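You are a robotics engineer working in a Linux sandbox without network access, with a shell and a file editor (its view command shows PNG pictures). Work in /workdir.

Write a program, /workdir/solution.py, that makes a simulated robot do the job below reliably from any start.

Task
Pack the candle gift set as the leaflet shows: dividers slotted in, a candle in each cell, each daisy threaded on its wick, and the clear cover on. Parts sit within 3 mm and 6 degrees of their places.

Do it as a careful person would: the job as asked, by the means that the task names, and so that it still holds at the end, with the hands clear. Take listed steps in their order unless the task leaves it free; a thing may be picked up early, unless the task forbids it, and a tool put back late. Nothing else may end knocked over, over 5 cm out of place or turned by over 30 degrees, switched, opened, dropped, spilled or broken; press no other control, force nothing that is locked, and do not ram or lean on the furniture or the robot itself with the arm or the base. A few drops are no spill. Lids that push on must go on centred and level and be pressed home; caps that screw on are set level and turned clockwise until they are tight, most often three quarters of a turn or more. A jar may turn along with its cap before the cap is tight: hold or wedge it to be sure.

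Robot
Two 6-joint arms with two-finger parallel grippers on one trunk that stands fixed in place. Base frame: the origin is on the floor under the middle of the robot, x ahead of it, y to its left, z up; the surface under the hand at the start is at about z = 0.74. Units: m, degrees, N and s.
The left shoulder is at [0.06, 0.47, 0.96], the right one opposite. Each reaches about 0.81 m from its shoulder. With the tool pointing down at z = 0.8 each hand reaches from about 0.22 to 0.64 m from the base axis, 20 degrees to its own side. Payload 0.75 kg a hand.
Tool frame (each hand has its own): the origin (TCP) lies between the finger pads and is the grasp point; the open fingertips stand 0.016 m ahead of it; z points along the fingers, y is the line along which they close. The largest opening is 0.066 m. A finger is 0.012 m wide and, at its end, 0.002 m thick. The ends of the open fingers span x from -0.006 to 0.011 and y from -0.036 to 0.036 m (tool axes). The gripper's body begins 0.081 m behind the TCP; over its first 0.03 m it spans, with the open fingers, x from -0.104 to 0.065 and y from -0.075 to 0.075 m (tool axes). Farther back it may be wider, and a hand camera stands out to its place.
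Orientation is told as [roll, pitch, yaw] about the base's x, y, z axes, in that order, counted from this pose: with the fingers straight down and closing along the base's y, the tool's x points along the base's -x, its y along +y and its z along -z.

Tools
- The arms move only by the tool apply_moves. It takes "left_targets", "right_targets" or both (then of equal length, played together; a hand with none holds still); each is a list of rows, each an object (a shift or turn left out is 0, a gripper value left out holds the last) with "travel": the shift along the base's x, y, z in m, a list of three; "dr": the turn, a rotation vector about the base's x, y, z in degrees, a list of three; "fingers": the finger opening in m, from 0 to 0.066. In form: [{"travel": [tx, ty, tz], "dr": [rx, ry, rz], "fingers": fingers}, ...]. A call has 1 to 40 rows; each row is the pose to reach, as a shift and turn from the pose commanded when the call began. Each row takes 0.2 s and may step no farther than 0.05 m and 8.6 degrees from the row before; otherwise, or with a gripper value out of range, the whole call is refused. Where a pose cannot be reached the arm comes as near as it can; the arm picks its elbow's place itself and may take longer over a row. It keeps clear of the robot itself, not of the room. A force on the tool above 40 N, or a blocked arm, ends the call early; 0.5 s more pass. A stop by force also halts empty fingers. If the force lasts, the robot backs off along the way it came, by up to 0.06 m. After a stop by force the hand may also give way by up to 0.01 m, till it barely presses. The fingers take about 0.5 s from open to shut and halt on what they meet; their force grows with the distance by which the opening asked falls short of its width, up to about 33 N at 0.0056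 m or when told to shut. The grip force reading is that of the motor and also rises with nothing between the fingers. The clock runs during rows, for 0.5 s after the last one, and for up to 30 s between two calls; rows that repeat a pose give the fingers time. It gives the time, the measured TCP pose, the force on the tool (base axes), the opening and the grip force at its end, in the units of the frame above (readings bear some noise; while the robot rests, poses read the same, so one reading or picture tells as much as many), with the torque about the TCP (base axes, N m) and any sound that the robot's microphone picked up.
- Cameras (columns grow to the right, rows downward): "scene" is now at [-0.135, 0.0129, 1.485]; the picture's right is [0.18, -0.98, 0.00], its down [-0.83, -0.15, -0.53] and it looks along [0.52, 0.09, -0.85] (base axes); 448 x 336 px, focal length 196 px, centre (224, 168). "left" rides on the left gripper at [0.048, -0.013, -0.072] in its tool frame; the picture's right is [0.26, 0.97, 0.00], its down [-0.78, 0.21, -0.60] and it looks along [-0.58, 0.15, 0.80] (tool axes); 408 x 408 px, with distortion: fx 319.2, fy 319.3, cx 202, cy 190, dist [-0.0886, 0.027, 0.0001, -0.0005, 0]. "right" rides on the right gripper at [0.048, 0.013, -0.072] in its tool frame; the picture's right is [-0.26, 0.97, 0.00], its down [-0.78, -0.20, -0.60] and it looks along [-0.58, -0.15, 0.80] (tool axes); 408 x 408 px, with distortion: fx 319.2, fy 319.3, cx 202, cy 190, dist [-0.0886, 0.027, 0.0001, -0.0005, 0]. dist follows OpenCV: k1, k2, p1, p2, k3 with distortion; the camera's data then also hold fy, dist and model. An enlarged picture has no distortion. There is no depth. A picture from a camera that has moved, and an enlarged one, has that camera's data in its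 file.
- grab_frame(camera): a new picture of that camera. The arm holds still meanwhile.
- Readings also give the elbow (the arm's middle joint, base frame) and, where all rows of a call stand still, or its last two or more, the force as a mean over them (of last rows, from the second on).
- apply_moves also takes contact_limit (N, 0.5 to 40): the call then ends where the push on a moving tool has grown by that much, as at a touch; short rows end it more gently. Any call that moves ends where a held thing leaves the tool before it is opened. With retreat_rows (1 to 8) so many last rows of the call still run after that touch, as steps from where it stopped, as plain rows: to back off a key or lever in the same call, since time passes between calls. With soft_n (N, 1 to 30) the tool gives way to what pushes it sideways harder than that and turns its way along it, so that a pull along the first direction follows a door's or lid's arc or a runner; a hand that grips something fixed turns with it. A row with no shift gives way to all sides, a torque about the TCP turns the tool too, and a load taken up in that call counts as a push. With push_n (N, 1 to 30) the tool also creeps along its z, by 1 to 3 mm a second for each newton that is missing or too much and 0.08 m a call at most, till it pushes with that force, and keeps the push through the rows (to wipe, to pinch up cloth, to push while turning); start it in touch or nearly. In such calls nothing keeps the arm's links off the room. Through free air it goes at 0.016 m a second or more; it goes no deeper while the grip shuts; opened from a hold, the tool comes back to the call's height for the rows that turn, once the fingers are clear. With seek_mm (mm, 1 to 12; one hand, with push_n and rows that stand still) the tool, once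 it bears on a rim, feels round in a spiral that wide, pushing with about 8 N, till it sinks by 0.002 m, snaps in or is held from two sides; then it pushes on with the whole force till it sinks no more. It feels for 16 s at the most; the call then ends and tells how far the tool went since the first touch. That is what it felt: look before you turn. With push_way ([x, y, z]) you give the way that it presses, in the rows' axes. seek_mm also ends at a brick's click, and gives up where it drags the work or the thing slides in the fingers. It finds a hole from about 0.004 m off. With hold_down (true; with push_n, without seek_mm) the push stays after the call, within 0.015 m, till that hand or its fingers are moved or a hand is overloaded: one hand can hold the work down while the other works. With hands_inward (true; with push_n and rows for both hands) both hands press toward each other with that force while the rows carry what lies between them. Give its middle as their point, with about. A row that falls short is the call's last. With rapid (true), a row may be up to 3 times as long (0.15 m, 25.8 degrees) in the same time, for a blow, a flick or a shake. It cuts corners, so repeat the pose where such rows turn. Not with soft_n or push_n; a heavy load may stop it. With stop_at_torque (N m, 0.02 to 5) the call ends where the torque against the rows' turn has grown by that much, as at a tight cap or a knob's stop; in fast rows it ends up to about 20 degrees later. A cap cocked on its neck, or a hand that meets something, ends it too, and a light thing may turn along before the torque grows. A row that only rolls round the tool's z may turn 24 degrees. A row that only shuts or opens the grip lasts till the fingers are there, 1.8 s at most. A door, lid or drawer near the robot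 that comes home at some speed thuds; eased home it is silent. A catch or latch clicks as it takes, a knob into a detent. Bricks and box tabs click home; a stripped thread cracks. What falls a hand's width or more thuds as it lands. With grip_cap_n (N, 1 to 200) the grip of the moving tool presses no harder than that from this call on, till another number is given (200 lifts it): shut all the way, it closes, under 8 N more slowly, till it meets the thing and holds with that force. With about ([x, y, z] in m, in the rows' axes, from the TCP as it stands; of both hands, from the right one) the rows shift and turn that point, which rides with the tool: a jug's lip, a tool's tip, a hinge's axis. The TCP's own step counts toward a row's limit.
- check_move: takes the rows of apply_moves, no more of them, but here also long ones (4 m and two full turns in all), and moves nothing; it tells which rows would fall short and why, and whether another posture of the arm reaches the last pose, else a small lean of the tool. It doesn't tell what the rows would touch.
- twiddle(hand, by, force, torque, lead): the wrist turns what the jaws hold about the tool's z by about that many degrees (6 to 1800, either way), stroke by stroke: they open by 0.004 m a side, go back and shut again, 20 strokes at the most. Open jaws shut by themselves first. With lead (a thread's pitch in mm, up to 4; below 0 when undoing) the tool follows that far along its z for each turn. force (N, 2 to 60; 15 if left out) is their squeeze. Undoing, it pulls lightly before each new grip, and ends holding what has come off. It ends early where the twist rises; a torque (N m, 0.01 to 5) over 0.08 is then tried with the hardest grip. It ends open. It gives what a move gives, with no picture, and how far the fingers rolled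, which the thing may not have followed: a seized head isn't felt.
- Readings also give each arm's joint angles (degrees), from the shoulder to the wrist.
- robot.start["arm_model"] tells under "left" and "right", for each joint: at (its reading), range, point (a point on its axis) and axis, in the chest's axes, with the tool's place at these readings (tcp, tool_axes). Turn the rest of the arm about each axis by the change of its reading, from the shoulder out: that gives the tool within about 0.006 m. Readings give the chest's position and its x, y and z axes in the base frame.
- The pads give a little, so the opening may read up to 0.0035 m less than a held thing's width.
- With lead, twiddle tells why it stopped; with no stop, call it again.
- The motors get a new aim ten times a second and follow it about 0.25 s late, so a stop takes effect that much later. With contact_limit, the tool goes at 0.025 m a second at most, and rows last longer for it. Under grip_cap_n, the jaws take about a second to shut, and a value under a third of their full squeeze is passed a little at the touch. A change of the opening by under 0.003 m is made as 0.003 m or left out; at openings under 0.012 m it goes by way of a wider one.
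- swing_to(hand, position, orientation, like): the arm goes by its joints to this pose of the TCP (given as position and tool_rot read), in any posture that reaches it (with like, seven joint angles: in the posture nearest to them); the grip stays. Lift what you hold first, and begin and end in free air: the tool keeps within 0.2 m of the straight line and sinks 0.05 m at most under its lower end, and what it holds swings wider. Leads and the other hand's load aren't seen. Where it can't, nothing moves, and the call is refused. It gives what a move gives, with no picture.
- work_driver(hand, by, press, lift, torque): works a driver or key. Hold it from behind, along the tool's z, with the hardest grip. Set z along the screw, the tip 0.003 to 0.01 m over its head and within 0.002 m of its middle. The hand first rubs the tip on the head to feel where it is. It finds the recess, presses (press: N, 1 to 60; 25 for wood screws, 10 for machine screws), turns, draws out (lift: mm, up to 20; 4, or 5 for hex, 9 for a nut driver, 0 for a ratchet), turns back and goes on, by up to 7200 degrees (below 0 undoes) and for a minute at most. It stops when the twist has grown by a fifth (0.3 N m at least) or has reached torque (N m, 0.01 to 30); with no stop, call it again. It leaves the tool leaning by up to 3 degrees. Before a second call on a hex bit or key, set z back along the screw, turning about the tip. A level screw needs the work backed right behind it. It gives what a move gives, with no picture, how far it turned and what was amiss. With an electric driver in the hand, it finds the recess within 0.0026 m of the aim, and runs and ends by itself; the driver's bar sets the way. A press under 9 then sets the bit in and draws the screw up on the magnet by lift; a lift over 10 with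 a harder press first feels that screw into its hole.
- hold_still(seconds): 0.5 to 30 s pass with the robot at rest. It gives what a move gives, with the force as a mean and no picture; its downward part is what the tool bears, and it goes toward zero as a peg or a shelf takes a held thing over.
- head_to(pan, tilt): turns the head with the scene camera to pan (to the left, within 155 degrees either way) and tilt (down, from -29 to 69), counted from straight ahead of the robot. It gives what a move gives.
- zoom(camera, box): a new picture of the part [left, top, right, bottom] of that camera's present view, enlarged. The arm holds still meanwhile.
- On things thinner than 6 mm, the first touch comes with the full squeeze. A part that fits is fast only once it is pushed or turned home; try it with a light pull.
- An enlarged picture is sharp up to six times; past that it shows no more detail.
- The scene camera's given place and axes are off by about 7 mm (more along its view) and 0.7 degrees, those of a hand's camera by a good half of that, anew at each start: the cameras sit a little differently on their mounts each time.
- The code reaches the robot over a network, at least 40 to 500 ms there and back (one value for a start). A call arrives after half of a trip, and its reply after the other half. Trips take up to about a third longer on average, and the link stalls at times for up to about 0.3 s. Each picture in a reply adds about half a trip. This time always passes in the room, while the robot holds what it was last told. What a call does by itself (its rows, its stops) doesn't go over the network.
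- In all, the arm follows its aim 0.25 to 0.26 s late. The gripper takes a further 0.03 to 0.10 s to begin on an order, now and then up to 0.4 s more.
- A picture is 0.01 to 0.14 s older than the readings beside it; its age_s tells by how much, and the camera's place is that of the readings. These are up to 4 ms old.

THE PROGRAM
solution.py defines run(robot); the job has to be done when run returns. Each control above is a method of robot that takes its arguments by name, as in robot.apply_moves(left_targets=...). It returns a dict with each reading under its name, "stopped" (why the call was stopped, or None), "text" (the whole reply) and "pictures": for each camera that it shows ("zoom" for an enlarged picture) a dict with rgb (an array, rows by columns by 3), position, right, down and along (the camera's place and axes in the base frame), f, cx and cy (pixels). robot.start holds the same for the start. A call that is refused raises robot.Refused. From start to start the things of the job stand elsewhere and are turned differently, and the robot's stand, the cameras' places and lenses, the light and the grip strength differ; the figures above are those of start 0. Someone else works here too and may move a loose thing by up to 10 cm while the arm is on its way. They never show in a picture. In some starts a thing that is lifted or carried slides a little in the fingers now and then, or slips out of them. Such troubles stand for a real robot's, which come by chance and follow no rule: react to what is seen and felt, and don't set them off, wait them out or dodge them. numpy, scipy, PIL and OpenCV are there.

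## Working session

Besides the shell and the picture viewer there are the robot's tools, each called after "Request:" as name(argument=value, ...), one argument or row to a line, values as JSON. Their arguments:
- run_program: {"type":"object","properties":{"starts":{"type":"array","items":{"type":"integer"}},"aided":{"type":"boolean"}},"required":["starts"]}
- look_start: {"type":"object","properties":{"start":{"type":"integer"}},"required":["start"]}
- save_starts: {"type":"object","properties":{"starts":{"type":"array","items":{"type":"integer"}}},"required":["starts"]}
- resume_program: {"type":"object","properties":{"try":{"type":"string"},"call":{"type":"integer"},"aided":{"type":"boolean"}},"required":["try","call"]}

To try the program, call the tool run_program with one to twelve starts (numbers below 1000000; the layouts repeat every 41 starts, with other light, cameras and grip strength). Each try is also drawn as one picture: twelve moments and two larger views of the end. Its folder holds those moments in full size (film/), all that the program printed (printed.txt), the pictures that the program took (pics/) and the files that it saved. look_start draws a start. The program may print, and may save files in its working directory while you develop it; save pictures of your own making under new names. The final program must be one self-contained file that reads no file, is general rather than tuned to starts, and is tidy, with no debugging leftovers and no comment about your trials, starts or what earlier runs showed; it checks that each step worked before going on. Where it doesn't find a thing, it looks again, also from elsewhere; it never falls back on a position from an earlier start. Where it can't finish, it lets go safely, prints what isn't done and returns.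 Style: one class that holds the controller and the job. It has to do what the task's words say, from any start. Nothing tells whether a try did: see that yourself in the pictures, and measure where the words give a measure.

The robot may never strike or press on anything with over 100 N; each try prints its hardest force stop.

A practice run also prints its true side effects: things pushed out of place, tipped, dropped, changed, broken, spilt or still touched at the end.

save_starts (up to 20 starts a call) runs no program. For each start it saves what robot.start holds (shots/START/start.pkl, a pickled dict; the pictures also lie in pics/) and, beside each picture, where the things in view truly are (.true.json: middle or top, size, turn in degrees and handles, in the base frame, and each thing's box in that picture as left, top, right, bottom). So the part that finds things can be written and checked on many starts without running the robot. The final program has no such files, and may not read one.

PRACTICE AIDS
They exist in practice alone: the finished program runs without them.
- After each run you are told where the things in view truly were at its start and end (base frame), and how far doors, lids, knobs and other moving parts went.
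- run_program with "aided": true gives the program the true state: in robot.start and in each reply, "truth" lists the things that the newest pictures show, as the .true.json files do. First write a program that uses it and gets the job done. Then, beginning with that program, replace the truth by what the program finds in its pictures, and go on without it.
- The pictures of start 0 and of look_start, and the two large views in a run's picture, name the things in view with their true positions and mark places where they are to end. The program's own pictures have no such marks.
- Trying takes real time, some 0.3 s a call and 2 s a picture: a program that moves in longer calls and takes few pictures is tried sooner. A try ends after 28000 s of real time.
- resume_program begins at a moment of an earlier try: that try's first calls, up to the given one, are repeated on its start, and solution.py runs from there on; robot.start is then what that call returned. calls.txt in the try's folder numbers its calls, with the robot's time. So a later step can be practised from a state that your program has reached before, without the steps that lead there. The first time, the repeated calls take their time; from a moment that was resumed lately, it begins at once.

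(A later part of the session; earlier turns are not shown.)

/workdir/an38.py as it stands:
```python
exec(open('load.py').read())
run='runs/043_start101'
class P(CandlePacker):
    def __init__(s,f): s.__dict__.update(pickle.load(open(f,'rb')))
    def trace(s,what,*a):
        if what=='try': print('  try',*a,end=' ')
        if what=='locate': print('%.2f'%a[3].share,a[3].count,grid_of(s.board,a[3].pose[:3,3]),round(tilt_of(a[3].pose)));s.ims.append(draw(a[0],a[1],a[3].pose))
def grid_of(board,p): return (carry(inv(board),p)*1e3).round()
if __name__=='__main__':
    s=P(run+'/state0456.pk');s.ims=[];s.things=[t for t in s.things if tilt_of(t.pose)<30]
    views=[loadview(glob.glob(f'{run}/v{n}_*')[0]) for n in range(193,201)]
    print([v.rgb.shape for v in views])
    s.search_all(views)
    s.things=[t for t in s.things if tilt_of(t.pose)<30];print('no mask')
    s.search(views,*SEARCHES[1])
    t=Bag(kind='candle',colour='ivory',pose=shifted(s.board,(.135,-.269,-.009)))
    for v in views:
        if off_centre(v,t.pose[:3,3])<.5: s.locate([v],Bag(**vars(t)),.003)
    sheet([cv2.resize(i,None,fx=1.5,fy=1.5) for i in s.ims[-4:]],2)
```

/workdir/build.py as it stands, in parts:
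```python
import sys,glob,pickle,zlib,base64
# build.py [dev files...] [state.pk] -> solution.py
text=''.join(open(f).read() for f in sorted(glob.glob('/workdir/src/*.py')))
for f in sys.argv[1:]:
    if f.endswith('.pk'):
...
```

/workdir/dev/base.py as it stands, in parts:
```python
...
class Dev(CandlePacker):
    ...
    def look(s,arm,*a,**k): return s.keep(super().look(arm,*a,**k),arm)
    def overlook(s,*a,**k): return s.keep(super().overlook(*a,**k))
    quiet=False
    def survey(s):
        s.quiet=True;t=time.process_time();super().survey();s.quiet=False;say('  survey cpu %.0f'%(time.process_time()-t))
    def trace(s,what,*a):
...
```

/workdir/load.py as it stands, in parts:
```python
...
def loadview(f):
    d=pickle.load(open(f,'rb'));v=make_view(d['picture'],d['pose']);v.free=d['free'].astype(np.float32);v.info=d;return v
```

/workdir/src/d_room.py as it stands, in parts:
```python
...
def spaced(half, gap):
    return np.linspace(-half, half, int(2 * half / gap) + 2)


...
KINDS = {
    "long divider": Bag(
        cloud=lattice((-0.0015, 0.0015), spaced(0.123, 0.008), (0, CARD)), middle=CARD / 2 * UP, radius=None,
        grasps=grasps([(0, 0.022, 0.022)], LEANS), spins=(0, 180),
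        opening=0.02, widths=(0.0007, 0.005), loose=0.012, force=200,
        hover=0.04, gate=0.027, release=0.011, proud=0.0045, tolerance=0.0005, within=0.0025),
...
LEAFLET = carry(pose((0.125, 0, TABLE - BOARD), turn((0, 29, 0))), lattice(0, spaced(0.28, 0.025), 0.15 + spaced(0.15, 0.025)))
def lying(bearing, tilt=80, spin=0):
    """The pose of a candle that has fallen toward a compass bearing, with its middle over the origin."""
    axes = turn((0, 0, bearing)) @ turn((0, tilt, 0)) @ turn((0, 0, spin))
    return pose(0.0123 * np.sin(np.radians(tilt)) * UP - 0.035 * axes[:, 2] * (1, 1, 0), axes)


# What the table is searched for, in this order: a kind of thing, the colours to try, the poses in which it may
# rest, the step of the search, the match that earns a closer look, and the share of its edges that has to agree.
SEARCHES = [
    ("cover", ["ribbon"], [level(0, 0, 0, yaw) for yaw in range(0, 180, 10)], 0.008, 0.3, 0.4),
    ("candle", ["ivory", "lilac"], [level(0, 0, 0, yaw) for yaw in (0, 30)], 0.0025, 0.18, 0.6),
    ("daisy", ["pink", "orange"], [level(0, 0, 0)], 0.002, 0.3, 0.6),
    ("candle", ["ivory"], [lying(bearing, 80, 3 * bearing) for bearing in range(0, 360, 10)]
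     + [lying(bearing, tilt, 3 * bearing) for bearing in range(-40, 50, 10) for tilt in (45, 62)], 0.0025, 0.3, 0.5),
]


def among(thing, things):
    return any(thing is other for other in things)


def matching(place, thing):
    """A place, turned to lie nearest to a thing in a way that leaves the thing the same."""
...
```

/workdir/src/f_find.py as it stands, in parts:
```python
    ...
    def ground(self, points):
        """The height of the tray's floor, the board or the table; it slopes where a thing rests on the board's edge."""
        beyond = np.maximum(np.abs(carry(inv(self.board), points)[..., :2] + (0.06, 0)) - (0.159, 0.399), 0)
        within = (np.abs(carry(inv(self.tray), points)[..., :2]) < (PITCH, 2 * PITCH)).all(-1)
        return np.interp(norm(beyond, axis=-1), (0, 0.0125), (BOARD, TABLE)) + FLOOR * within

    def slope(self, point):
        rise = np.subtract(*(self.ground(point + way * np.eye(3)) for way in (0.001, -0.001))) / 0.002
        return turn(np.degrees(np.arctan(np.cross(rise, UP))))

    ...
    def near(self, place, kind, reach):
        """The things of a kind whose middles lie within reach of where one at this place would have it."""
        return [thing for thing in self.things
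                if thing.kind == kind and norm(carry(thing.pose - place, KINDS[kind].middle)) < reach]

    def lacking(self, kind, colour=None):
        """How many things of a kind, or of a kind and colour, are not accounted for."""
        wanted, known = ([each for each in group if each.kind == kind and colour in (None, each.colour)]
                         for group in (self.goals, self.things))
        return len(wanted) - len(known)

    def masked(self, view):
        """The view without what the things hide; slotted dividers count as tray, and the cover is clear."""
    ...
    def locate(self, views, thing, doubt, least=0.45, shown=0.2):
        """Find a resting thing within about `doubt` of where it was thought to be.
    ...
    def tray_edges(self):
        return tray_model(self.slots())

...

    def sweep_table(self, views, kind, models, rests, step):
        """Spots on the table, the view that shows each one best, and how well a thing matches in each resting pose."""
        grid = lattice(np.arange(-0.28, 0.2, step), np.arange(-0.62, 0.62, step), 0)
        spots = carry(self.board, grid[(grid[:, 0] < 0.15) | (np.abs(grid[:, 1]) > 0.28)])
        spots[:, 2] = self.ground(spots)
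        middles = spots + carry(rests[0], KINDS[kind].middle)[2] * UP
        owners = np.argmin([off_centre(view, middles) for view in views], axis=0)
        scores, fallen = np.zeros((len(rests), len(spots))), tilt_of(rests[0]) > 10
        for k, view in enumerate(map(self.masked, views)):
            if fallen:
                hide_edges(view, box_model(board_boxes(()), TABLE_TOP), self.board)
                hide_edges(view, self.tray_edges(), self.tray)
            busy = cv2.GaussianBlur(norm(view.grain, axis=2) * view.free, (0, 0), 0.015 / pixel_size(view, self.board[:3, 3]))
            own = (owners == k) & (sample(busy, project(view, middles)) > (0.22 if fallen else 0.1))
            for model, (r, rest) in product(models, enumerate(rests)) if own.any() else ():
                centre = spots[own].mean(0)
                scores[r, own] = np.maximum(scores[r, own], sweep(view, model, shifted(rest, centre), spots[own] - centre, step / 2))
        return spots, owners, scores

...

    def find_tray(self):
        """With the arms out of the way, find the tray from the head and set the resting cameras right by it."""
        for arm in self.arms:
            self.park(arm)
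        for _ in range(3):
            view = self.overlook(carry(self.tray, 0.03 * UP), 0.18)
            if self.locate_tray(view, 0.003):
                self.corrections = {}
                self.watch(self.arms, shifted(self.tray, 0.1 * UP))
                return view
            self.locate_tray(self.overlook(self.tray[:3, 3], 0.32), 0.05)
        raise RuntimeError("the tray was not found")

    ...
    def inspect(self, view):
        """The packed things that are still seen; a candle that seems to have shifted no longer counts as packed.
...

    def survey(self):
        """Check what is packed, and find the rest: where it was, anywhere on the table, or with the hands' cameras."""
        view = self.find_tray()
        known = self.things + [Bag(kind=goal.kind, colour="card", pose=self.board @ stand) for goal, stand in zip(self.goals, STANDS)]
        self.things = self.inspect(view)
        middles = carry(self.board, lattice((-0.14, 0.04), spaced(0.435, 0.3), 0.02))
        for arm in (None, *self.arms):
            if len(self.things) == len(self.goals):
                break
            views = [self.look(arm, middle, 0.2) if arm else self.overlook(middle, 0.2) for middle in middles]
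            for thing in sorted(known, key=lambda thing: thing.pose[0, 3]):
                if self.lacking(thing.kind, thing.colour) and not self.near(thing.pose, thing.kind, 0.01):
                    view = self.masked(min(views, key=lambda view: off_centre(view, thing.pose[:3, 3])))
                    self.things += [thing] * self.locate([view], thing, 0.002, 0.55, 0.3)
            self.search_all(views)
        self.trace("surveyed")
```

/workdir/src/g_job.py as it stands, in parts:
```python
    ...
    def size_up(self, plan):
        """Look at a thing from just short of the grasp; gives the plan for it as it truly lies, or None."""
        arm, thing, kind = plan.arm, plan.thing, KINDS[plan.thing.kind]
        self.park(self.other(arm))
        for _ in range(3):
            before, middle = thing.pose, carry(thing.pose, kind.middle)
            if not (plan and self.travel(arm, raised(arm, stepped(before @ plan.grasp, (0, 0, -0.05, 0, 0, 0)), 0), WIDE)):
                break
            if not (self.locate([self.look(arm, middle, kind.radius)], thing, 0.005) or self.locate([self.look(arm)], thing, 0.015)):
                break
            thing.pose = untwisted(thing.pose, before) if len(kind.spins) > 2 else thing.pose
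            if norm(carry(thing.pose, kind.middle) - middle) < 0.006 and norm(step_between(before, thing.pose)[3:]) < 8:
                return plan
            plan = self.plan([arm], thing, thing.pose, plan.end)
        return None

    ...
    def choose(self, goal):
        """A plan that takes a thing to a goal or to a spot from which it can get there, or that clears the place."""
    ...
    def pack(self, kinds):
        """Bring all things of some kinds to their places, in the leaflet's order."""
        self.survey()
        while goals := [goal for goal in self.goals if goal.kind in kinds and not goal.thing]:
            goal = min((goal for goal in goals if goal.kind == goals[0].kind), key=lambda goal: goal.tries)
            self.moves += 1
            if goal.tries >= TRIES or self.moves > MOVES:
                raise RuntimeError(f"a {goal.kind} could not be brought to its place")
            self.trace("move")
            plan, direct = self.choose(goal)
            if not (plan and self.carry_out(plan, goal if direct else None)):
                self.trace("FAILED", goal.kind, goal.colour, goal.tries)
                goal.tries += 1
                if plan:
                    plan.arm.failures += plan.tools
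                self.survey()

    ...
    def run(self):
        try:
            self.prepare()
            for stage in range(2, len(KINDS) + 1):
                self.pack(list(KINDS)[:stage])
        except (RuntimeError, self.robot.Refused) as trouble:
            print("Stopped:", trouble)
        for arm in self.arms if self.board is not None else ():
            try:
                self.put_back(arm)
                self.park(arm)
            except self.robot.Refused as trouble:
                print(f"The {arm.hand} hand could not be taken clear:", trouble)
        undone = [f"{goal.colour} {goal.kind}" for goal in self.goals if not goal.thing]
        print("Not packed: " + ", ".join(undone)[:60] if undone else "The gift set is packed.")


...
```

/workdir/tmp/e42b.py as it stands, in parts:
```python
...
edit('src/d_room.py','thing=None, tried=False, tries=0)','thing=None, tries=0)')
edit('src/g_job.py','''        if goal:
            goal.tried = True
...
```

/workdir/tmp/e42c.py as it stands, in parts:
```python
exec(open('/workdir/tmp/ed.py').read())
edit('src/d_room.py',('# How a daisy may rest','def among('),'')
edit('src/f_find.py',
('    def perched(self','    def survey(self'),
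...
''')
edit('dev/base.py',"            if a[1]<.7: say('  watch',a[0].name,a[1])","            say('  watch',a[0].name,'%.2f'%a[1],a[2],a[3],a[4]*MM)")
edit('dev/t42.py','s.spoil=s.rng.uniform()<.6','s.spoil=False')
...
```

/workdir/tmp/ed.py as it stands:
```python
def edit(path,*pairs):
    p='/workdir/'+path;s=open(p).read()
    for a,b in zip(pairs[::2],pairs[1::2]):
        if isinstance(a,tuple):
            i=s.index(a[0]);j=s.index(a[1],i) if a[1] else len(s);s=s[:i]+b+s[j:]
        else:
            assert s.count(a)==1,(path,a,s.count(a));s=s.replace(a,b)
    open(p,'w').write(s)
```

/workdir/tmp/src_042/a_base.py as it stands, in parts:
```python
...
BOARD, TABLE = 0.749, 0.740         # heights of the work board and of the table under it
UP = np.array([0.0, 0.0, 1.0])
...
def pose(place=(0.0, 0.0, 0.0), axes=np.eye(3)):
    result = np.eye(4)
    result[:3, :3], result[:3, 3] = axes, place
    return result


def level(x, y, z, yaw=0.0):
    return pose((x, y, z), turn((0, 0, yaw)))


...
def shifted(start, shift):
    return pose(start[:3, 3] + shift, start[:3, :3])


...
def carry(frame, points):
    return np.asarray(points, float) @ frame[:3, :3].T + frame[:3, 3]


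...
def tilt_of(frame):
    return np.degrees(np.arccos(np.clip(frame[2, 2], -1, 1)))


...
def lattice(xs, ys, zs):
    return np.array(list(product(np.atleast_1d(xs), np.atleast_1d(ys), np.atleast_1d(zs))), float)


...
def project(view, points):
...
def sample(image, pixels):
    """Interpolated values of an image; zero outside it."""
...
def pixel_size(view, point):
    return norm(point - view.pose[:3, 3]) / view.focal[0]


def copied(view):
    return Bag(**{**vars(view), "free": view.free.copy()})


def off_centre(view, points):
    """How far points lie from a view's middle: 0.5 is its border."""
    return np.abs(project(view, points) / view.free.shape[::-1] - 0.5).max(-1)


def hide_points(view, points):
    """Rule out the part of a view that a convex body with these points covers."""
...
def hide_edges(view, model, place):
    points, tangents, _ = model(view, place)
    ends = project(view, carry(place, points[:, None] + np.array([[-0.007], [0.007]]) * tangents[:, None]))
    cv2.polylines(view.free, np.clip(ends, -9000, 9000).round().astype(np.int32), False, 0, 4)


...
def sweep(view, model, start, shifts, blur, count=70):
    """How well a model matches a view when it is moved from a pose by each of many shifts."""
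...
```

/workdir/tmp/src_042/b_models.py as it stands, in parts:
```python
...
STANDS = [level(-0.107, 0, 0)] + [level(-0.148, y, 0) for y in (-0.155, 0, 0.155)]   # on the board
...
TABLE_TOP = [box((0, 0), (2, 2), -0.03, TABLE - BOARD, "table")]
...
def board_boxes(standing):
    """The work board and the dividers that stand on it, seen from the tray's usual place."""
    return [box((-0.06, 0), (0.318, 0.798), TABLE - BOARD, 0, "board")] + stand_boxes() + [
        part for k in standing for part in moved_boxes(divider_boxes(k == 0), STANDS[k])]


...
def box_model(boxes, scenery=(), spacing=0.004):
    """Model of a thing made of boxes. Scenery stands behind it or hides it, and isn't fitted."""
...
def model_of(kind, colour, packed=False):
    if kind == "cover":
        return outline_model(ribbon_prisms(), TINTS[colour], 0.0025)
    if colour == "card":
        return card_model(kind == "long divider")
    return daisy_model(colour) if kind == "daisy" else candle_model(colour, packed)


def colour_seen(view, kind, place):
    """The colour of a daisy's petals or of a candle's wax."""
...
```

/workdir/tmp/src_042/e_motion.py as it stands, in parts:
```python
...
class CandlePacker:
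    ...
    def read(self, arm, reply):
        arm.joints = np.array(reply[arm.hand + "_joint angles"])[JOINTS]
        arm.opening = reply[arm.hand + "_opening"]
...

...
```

```bash
cd /workdir; python3 - <<'E'
exec(open('/workdir/tmp/ed.py').read())
edit('src/d_room.py',('# What the table is searched for','def among'),'''# What the table is searched for, in this order: a kind of thing, the colours to try, the poses in which it may
# rest, the step of the search, the match that earns a closer look, the share of its edges that has to agree,
# and whether the drawings on the leaflet could be mistaken for it.
SEARCHES = [
    Bag(kind="cover", colours=["ribbon"], rests=[level(0, 0, 0, yaw) for yaw in range(0, 180, 10)],
        step=0.008, match=0.3, least=0.4, drawn=True),
    Bag(kind="candle", colours=["ivory", "lilac"], rests=[level(0, 0, 0, yaw) for yaw in (0, 30)],
        step=0.0025, match=0.18, least=0.6, drawn=False),
    Bag(kind="daisy", colours=["pink", "orange"], rests=[level(0, 0, 0)], step=0.002, match=0.3, least=0.6, drawn=True),
    Bag(kind="candle", colours=["ivory"], rests=[lying(bearing, 80, 3 * bearing) for bearing in range(0, 360, 10)]
        + [lying(bearing, tilt, 3 * bearing) for bearing in range(-40, 50, 10) for tilt in (45, 62)],
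        step=0.0025, match=0.3, least=0.5, drawn=True),
]


''')
edit('src/f_find.py',('    def sweep_table','    def find_tray'),'''    def sweep_table(self, views, sought):
        """Spots on the table, the view that shows each best, and how well a thing matches in each resting pose."""
        grid = lattice(np.arange(-0.28, 0.2, sought.step), np.arange(-0.62, 0.62, sought.step), 0)
        spots = carry(self.board, grid[(grid[:, 0] < 0.15) | (np.abs(grid[:, 1]) > 0.28)])
        spots[:, 2] = self.ground(spots)
        middles = spots + carry(sought.rests[0], KINDS[sought.kind].middle)[2] * UP
        owners = np.argmin([off_centre(view, middles) for view in views], axis=0)
        scores, fallen = np.zeros((len(sought.rests), len(spots))), tilt_of(sought.rests[0]) > 10
        for k, view in enumerate(map(self.masked, views)):
            if fallen:
                hide_edges(view, box_model(board_boxes(()), TABLE_TOP), self.board)
                hide_edges(view, self.tray_edges(), self.tray)
            width = 0.015 / pixel_size(view, self.board[:3, 3])
            busy = cv2.GaussianBlur(norm(view.grain, axis=2) * view.free, (0, 0), width)
            own = (owners == k) & (sample(busy, project(view, middles)) > (0.22 if fallen else 0.1))
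            for colour, (r, rest) in product(sought.colours, enumerate(sought.rests)) if own.any() else ():
                model, centre = model_of(sought.kind, colour), spots[own].mean(0)
                match = sweep(view, model, shifted(rest, centre), spots[own] - centre, sought.step / 2)
                scores[r, own] = np.maximum(scores[r, own], match)
        return spots, owners, scores

    def search(self, views, sought):
        """Add the missing things of a kind that the views show in one of some resting poses."""
        views, kind, misses = [copied(view) for view in views], sought.kind, 0
        for view in views if sought.drawn else ():
            hide_points(view, carry(self.board, LEAFLET[LEAFLET[:, 2] > 0.03]))
        spots, owners, scores = self.sweep_table(views, sought)
        while misses < 15 and scores.max() > sought.match and self.lacking(kind):
            r, k = np.unravel_index(scores.argmax(), scores.shape)
            view, place = self.masked(views[owners[k]]), shifted(sought.rests[r], spots[k])
            thing = Bag(kind=kind, colour=sought.colours[0], pose=place)
            if kind == "daisy":
                thing.pose, thing.colour = pose(spots[k], self.slope(spots[k])), colour_seen(view, kind, place)
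            self.trace("try", kind, scores.max().round(2), grid_of(self.board, spots[k]), tilt_of(place))
            taken = self.locate([view], thing, sought.step, sought.least, 0.75 * sought.least)
            if taken and kind != "cover":
                thing.colour = colour_seen(view, kind, thing.pose)
            if taken and self.lacking(kind, thing.colour):
                self.things.append(thing)
            alike = taken | (np.array(sought.rests)[:, :3, 2] @ place[:3, 2] > 0.9)
            scores[np.ix_(alike, norm(spots - spots[k], axis=1) < (0.02 if taken else 3 * sought.step))] = 0
            misses += not taken

''',
('    def survey(self):',None),'''    def survey(self, hands_first=False):
        """Check what is packed, and find the rest: where it was, or else anywhere on the table.

        The head looks first, then each hand. If the head's finds have misled, its search is put off to the end.
        """
        view = self.find_tray()
        standing = [Bag(kind=goal.kind, colour="card", pose=self.board @ at) for goal, at in zip(self.goals, STANDS)]
        known, self.things = self.things + standing, self.inspect(view)
        middles = carry(self.board, lattice((-0.14, 0.04), spaced(0.435, 0.3), 0.02))
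        for lap, arm in enumerate([None, *self.arms] + [None] * hands_first):
            if len(self.things) == len(self.goals):
                break
            views = [self.look(arm, middle, 0.2) if arm else self.overlook(middle, 0.2) for middle in middles]
            for thing in sorted(known, key=lambda thing: thing.pose[0, 3]):
                if self.lacking(thing.kind, thing.colour) and not self.near(thing.pose, thing.kind, 0.01):
                    view = self.masked(min(views, key=lambda view: off_centre(view, thing.pose[:3, 3])))
                    self.things += [thing] * self.locate([view], thing, 0.002, 0.55, 0.3)
            for sought in SEARCHES if lap or not hands_first else ():
                if self.lacking(sought.kind):
                    self.search(views, sought)
        self.trace("surveyed")
''')
edit('src/g_job.py','''self.locate([self.look(arm)], thing, 0.015)):
                break''','''self.locate([self.look(arm)], thing, 0.015)):
                self.things = [other for other in self.things if other is not thing]
                break''','''                    plan.arm.failures += plan.tools
                self.survey()''','''                    plan.arm.failures += plan.tools
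                self.survey(goal.tries % 3 == 0)''')
edit('dev/base.py','''    def survey(s):
        s.quiet=True;t=time.process_time();super().survey()''','''    def survey(s,*a):
        s.quiet=True;t=time.process_time();super().survey(*a)''')
E
cat > an40.py <<'E'
exec(open('an38.py').read().split("if __name__")[0])
s=P(run+'/state0456.pk');s.ims=[];s.things=[t for t in s.things if tilt_of(t.pose)<30]
views=[loadview(glob.glob(f'{run}/v{n}_*')[0]) for n in range(193,201)]
s.search(views,SEARCHES[1])
goal=[g for g in s.goals if not g.thing][0]
for dy in (0,.05,.15,.3,.45):
  for dx in (0,-.01):
    s.things[-1].pose=shifted(s.board,(.135+dx,-.269+dy,-.009));t=time.time()
    plan,direct=s.choose(goal);print(dx,dy,plan and (plan.arm.hand,direct,180-tilt_of(plan.grasp),plan.merit),time.time()-t)
E
python3 an40.py
```

```text
  try candle 0.31 [ 135. -270.   -9.] 0.0 0.93 181 [ 135. -269.   -9.] 0
0 0 ('right', False, np.float64(21.99999999999997), np.float64(0.014446760387437207)) 0.363924503326416
-0.01 0 ('right', False, np.float64(21.99999999999997), np.float64(0.014730502955290353)) 0.3428337574005127
0 0.05 ('right', False, np.float64(28.0), np.float64(0.011927118209580074)) 0.3089311122894287
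-0.01 0.05 ('right', False, np.float64(28.0), np.float64(0.013855166666428477)) 0.3527343273162842
0 0.15 ('right', False, np.float64(45.0), np.float64(0.005773488834037852)) 0.32076597213745117
-0.01 0.15 ('right', False, np.float64(45.0), np.float64(0.005943768960459326)) 0.32453250885009766
0 0.3 None 1.6624414920806885
-0.01 0.3 ('left', True, np.float64(28.0), np.float64(0.006861850228520401)) 0.0626373291015625
0 0.45 ('left', True, np.float64(21.99999999999997), np.float64(0.0065365121542735)) 0.10670185089111328
-0.01 0.45 ('left', True, np.float64(28.0), np.float64(0.00913131189495318)) 0.07204675674438477
```

```bash
cd /workdir; python3 - <<'E'
exec(open('/workdir/tmp/ed.py').read())
edit('src/g_job.py','''                self.things = [other for other in self.things if other is not thing]
''','','self.survey(goal.tries % 3 == 0)','self.survey(None if goal.tries % 3 else goal.kind)')
edit('src/f_find.py',('    def survey(self, hands_first','            if len(self.things) =='),'''    def survey(self, doubted=None):
        """Check what is packed, and find the rest: where it was, or else anywhere on the table.

        The head looks first, then each hand. Things of a doubted kind are sought afresh, and with the hands first.
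        """
        view = self.find_tray()
        known = [thing for thing in self.things if thing.kind != doubted or self.ground(thing.pose[:3, 3]) > BOARD]
        known += [Bag(kind=goal.kind, colour="card", pose=self.board @ stand) for goal, stand in zip(self.goals, STANDS)]
        self.things = self.inspect(view)
        middles = carry(self.board, lattice((-0.14, 0.04), spaced(0.435, 0.3), 0.02))
        for lap, arm in enumerate([None, *self.arms] + [None] * bool(doubted)):
''','if lap or not hands_first else ()','if lap or not doubted else ()')
E
cat > an41.py <<'E'
exec(open('an38.py').read().split("if __name__")[0])
class Q(P):
    def trace(s,*a): pass
jobs=[]
for run in sorted(glob.glob('runs/039_*')+glob.glob('runs/04[023]_*')):
    fs=sorted(glob.glob(run+'/v*.pkl'));cam=[f.split('_')[-1][:-4] for f in fs];k=60 if 0 else 20;n=0
    while k<len(fs)-8 and n<2:
        if cam[k-1]!=cam[k] and cam[k]!='scene' and len(set(cam[k:k+8]))==1:
            ds=[pickle.load(open(f,'rb')) for f in fs[k:k+8]]
            if np.ptp([d['pose'][:3,3] for d in ds],axis=0).max()<.002: jobs.append((run,fs[k:k+8],ds[0]['call']));k+=7;n+=1
        k+=1
for run,fs,c in jobs[int(sys.argv[1])::2]:
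    st=[f for f in sorted(glob.glob(run+'/state*.pk')) if int(f[-7:-3])>=c]
    if not st: continue
    s=Q(st[0]);views=[loadview(f) for f in fs];ref=[t for t in s.things if s.ground(t.pose[:3,3])<=BOARD and t.colour!='card']
    o=[]
    for kind in ('candle','daisy','cover'):
        keep=s.things;s.things=[t for t in keep if t.kind!=kind or not among(t,ref)];n0=len(s.things)
        for e in SEARCHES:
            if e.kind==kind and s.lacking(kind): s.search(views,e)
        new=s.things[n0:];s.things=keep
        for t in new:
            d=[(norm(carry(t.pose-r.pose,KINDS[kind].middle)),r) for r in ref if r.kind==kind];b=min(d,key=lambda x:x[0]) if d else (9,None)
            o.append('%s %.0f'%(kind[:2],b[0]*1e3)+('' if b[0]<.02 and b[1].colour==t.colour and abs(tilt_of(t.pose)-tilt_of(b[1].pose))<25 else ' BAD%s%s T%d'%(t.colour,grid_of(s.board,t.pose[:3,3]),tilt_of(t.pose))))
        o.append('/%d;'%sum(r.kind==kind for r in ref))
    print(run[5:],fs[0].split('/')[-1],*o,flush=True)
E
(python3 an41.py 0 > tmp/o0.txt &  python3 an41.py 1 > tmp/o1.txt; wait); cat tmp/o0.txt tmp/o1.txt
```

```text
039_start15 v029_left.pkl ca 1 ca 1 ca 0 ca 0 ca 1 ca 2 ca 1 BADivory[ -18. -355.    0.] T0 /8; da 1 da 1 da 1 da 1 da 1 /6; /1;
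039_start7 v167_right.pkl ca 1 ca 1 /2; da 1 da 1 da 2 da 1 da 1 da 3 /6; co 1 /1;
040_start14 v208_right.pkl /0; da 2 da 4 da 2 da 2 /5; co 25 BADribbon[-79. 357.   6.] T1 /1;
040_start17 v038_right.pkl ca 2 ca 2 ca 2 ca 3 ca 3 ca 2 ca 3 /7; da 1 da 2 da 2 da 2 da 1 da 7 /6; /1;
040_start4 v117_left.pkl ca 4 ca 3 ca 4 ca 3 ca 2 ca 3 ca 2 ca 136 BADivory[ -3. -73.  17.] T76 /8; da 1 da 2 da 1 da 1 da 0 /6; co 2 /1;
040_start9 v282_right.pkl /0; /0; /0;
042_start14 v232_right.pkl /0; da 4 /1; co 13 /1;
042_start17 v041_right.pkl ca 1 ca 2 ca 2 ca 2 ca 1 ca 2 /7; da 1 da 1 da 1 da 1 da 1 da 6 /6; co 4 /1;
042_start4 v104_left.pkl ca 4 ca 3 ca 4 ca 2 ca 3 ca 3 ca 2 ca 150 BADivory[-59. -69.  17.] T81 /8; da 1 da 2 da 0 da 1 da 0 /6; co 2 /1;
043_start101 v223_left.pkl ca 24 BADivory[ 135. -267.   -9.] T0 /1; da 1 da 2 da 3 da 1 da 1 da 1 /6; /1;
039_start7 v159_left.pkl ca 6 ca 4 /2; da 1 da 6 da 5 da 4 da 1 /6; co 2 /1;
040_start14 v200_left.pkl /0; da 1 da 1 da 3 da 1 da 1 /5; /1;
040_start17 v030_left.pkl ca 1 ca 2 ca 1 ca 0 ca 4 ca 50 BADlilac[-127. -278.    8.] T77 /7; da 0 da 0 da 0 da 1 da 0 /6; co 1 /1;
040_start4 v029_left.pkl ca 3 ca 3 ca 4 ca 2 ca 2 ca 2 ca 2 /8; da 1 da 2 da 0 da 1 da 0 /6; co 965 BADribbon[-108. -583.   -8.] T4 /1;
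040_start9 v274_left.pkl /0; /0; /0;
042_start14 v224_left.pkl /0; da 56 BADorange[-93. 126.  -0.] T0 /1; co 273 BADribbon[-272.  177.   -6.] T7 /1;
042_start17 v033_left.pkl ca 2 ca 1 ca 2 ca 3 ca 3 ca 50 BADlilac[-125. -279.    6.] T73 /7; da 1 da 1 da 1 da 1 da 1 /6; co 1 /1;
042_start4 v032_left.pkl ca 5 ca 4 ca 2 ca 4 ca 3 ca 4 ca 2 /8; da 1 da 2 da 0 da 1 da 1 /6; co 2 /1;
043_start101 v201_left.pkl ca 36 BADivory[ 135. -267.   -9.] T0 /1; da 1 da 2 da 2 da 1 da 1 da 1 /6; /1;
```

```bash
cd /workdir; for r in runs/042_* runs/043_*; do echo -n "$(basename $r) "; awk '/plan /{k=$2} k=="cover"&&/lined|seated|confirm/' $r/log.txt | sed -E 's/ +/ /g; s/\[ /[/; s/ \]/]/' | tr '\n' ' '; echo; done | cut -c1-260; python3 - <<'E'
import pickle,glob
n=0
for run in sorted(glob.glob('/workdir/runs/04[23]_*')):
    for f in sorted(glob.glob(run+'/v*.pkl'))[-12:]:
        d=pickle.load(open(f,'rb'));c=[t for t in d['truth'] if 'cover' in t['name']]
        if c: print(f[14:],len(d['truth']),c[0]['centre'],c[0]['yaw'],c[0]['tilt'],[t['centre'] for t in d['truth'] if 'long' in t['name']])
E
```

```text
042_start14 
042_start17  lined [-0. -0. -0.2 -0.1 0.1 0.]  seated [-0.2 -1.6 0.1 -0.6 0.1 -0.4]  confirm 0.9 [0.2 -0.9 -0. -0. -0.1 -0.5] 
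042_start4  lined [-0.7 -0.3 1.1 0.4 0.5 0.]  seated [0.6 -0.7 0.3 0.3 0.4 0.3]  confirm 1.1 [0.6 -0.9 -0.1 0.2 0. 0.2] 
042_start42  lined [-0.7 0.6 -0.5 -0.2 -0.3 -0.2]  seated [-1.3 1.2 -0. -0.1 -0.1 -0.1]  confirm 1.8 [-1.5 1.1 -0.2 -0.1 0.1 -0.] 
042_start44  lined [-0.1 -1. -1.3 0.2 0.3 -0.1]  seated [0.8 -1.3 0.2 0.1 0.2 0.1]  confirm 1.8 [1.3 -1.2 0. 0.1 -0.3 -0.] 
042_start46  lined [-0.8 -0.9 -0.4 -0.7 -0.3 -0.3]  seated [-1.9 -0.4 0. -0.4 -0.1 -0.1]  confirm 1.9 [-1.9 -0.2 -0.5 -0. 0.1 -0.1] 
042_start48  lined [-0.6 0.4 -1.4 0.9 0.6 -0.1]  seated [1.7 -1.3 0.1 0.2 -0. -0.]  confirm 2.1 [1.7 -1.2 -0.1 0.2 -0.1 -0.] 
042_start49  lined [-0.2 0.1 -2. 0.3 0.3 -0.3]  seated [0.6 -0.2 0.4 0.2 0. 0.1]  confirm 0.7 [0.7 -0.2 0.2 0.1 -0.3 0.1] 
042_start51  lined [-0.9 1.8 -3.5 1. 0.4 0.2]  lined [1.3 1.2 -0.8 0.4 0.3 0.1]  seated [2. 0.9 0.5 0.2 0.1 -0.]  confirm 2.0 [1.8 0.9 -0. 0.2 -0.4 -0.] 
042_start56  lined [-1.2 1.6 -2.3 0.3 0.7 -0.1]  seated [0. 1.2 0.3 0.2 0.3 -0.]  confirm 1.1 [0.4 1.1 -0.1 0.2 -0.1 -0.1] 
042_start60  lined [-0. -0.1 0. 0.1 0.1 0.1]  seated [0.4 -1.4 0.2 0. -0.2 -0.2]  confirm 1.2 [0.7 -1. -0.1 0.1 -0.1 -0.2] 
042_start9  lined [-0.8 1. -3.4 0.7 0.6 -0.]  seated [-0.4 1.3 0.5 0.4 0.2 -0.3]  confirm 1.2 [-0.3 1.2 -0.1 0.2 -0.2 -0.3] 
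043_start101 
043_start14  lined [-1.2 0.6 0. 0.4 0.6 0.1]  seated [0.7 -0.6 0. 0. 0.2 0.2]  confirm 1.5 [1.2 -0.8 0. 0.1 -0.1 0.] 
043_start43  lined [0.3 0.7 -0.8 0.4 0.3 -0.4]  seated [0.9 0.3 0.5 0.3 0.1 -0.1]  confirm 1.5 [1.4 0.3 -0.2 0.1 -0.2 -0.1] 
043_start47  lined [-0.8 1.8 -1.4 0.5 0.5 -0.1]  lined [-0.6 0.2 -0.4 0.3 0.5 -0.2]  seated [1.1 -1.1 0.1 0.1 0.3 -0.]  confirm 1.7 [1.4 -1.1 -0.3 0.1 -0.2 0.] 
042_start14/v467_right.pkl 16 [0.436, 0.564, 0.799] 85.0 0 [[0.558, 0.176, 0.771]]
042_start14/v470_right.pkl 16 [0.436, 0.564, 0.799] 85.0 0 [[0.558, 0.176, 0.771]]
```

```bash
cd /workdir; python3 - <<'E'
exec(open('/workdir/tmp/ed.py').read())
edit('build.py',"for f in sys.argv[1:]:","if len(sys.argv)==1: text=''.join(l for l in text.splitlines(True) if 'self.trace(' not in l)\nfor f in sys.argv[1:]:")
edit('src/g_job.py','''", ".join(undone)[:60] if undone''','''", ".join(undone) if undone''')
E
grep -n '.\{121,\}' src/*.py | grep -v 'self.trace(' | cut -c1-190; python3 -m pyflakes --version; python3 -m flake8 --version; python3 -m pylint --version
```

```text
src/a_base.py:114:    grain = np.stack([(x * x - y * y).sum(2), (2 * x * y).sum(2)], -1) / ((x * x + y * y).sum(2, keepdims=True) + 0.0016)
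src/a_base.py:115:    return Bag(rgb=np.asarray(picture["rgb"]), tone=tone, slopes=(x, y), grain=grain, free=np.ones(tone.shape[:2], np.float32), pose=place,
src/a_base.py:178:    blade = np.linspace([(-2.7, -0.2, 16), (7, -0.2, 16), (7, 2.5, 16)], [(-24.5, 5.6, -45), (10, 12, -45), (19.6, 28, -45)], 8)
src/a_base.py:277:    strength[:, signed] = 6 * width * sum(np.einsum("mnc,nc->mn", blurred(slope, signed), np.float32(change * n[:, None])[signed])
src/a_base.py:279:    strength[:, ~signed] = 2.5 * np.einsum("mnc,cn->mn", blurred(view.grain, ~signed), np.array([nx * nx - ny * ny, 2 * nx * ny])[:, ~signed])
src/b_models.py:32:            boxes += [box((side * 0.05975, k * PITCH + way * rib), (0.0043, thick), FLOOR, top, "tray") for k in (-1, 0, 1)]
src/b_models.py:103:            cast(eye, rays(view, pixels[near] + side * normals[near]) @ place[:3, :3], low, high) for side in (0.2, -0.2))
src/b_models.py:160:    wax, outer, inner = lobed(0.01866, 0.00133, WAX, 0), *(lobed(r, 0.00187, 0.0492, 0.00587) for r in (0.02084, 0.01896))
src/b_models.py:172:        parts = [(*wax, -OUT, tint, above & (gap > 0.0012 * (not packed))), (*inner, -OUT, -DARKER if flat else tint, above & (gap < 0))]
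src/b_models.py:180:            parts += [(edge, unit(np.gradient(edge, axis=0)), -k * side, DARKER * (heights < 0.006), True) for edge, k in zip(profile, (1, -1))]
src/b_models.py:200:            (circle(0.01236, 0.00072, RING), ALONG, -OUT, TINTS[colour], (near > 0.45) & (steep < 0.84) & (norm(eye) < 0.2))])
src/b_models.py:216:        rims.append(np.hstack([np.linspace(faces[:, k], following[:, k], n, False, axis=1) for k, n in enumerate(counts)]))
src/b_models.py:256:    return [prism(strip, 7, 1) for strip in strips] + [prism(loop * (k, 1), 8, 0) for k in (1, -1)] + [prism(knot, 10, 0)]
src/d_room.py:16:    return [pose(point - leaning(bearing, lean) @ (0.002 + 0.006 * np.sin(np.radians(lean)), 0, TIP), leaning(bearing, lean))
src/d_room.py:57:LEAFLET = carry(pose((0.125, 0, TABLE - BOARD), turn((0, 29, 0))), lattice(0, spaced(0.28, 0.025), 0.15 + spaced(0.15, 0.025)))
src/d_room.py:128:        if option.room > least and all(workable(arm, joints_for(arm, shifted(option.tool, up * UP))) for up in (0, rise)):
src/d_room.py:147:    daisies = [goal("daisy", cell[3], shifted(base.place, WAX * UP), base) for cell, base in zip(CELLS, candles) if cell[3]]
src/e_motion.py:131:            rise, fall = (line(arm, joints, raised(arm, end, height)) for joints, end in ((arm.joints, arm.tool), (goal, tool)))
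src/e_motion.py:141:        return self.follow(arm, max(routes, key=lambda route: route[0])[1] or [np.array([arm.joints, goal])], fingers=fingers)
src/e_motion.py:175:        for back, aside in sorted(product(np.arange(0, 0.16, 0.02), repeat=2), key=lambda more: more[0] + 1.5 * more[1]):
src/e_motion.py:191:        model, spread = box_model(tray_boxes() + board_boxes(range(4)), TABLE_TOP), np.array([0.012] * 3 + [0.8, 0.8, 1.5])
src/e_motion.py:224:            tool = self.aim(arm, middle, leaning(heading(middle - arm.shoulder) + swing * toward, lean, roll * toward), distance, 0.045)
src/f_find.py:46:                hide_points(view, carry(shifted(thing.pose, WAX * UP) if threaded else daisy.pose, KINDS["daisy"].cloud))
src/f_find.py:84:                found = find([self.masked(view)], self.tray_edges(), self.tray, doubt * np.repeat((1, 70), 3), doubt / 2 + 0.002)
src/f_find.py:109:            spread = leeway(start, pivot, (doubt, 0.0003, doubt), (200 * doubt, tilt, 200 * doubt), 10 * candle, arm.tool[:3, :3])
src/f_find.py:207:        A candle that carries a daisy is judged by the daisy, which shows much better. Nothing is judged under the cover.
src/f_find.py:216:                    kept += [goal.thing] + (self.near(self.tray @ goal.base.place, "candle", 0.015) if goal.base else [])
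src/f_find.py:230:        known += [Bag(kind=goal.kind, colour="card", pose=self.board @ stand) for goal, stand in zip(self.goals, STANDS)]
src/g_job.py:14:            pick = put and best_pose(arm, [twisted(start, spin) @ grasp for spin in kind.spins], kind.opening, points, 0.045)
src/g_job.py:16:                plans.append(Bag(arm=arm, thing=thing, grasp=inv(start) @ pick.tool, end=end, tools=[pick.tool, put.tool],
src/g_job.py:28:            if room[k] > 0.028 and self.ground(spots[k]) == BOARD and all(norm(spots[k] - spot) > 0.03 for spot in chosen):
src/g_job.py:77:            if not (plan and self.travel(arm, raised(arm, stepped(before @ plan.grasp, (0, 0, -0.05, 0, 0, 0)), 0), WIDE)):
src/g_job.py:79:            if not (self.locate([self.look(arm, middle, kind.radius)], thing, 0.005) or self.locate([self.look(arm)], thing, 0.015)):
src/g_job.py:209:            thing for thing in self.things if (thing.kind, thing.colour) == (goal.kind, goal.colour) and not self.packed(thing)]
python3.13: No module named pyflakes
python3.13: No module named flake8
python3.13: No module named pylint
```

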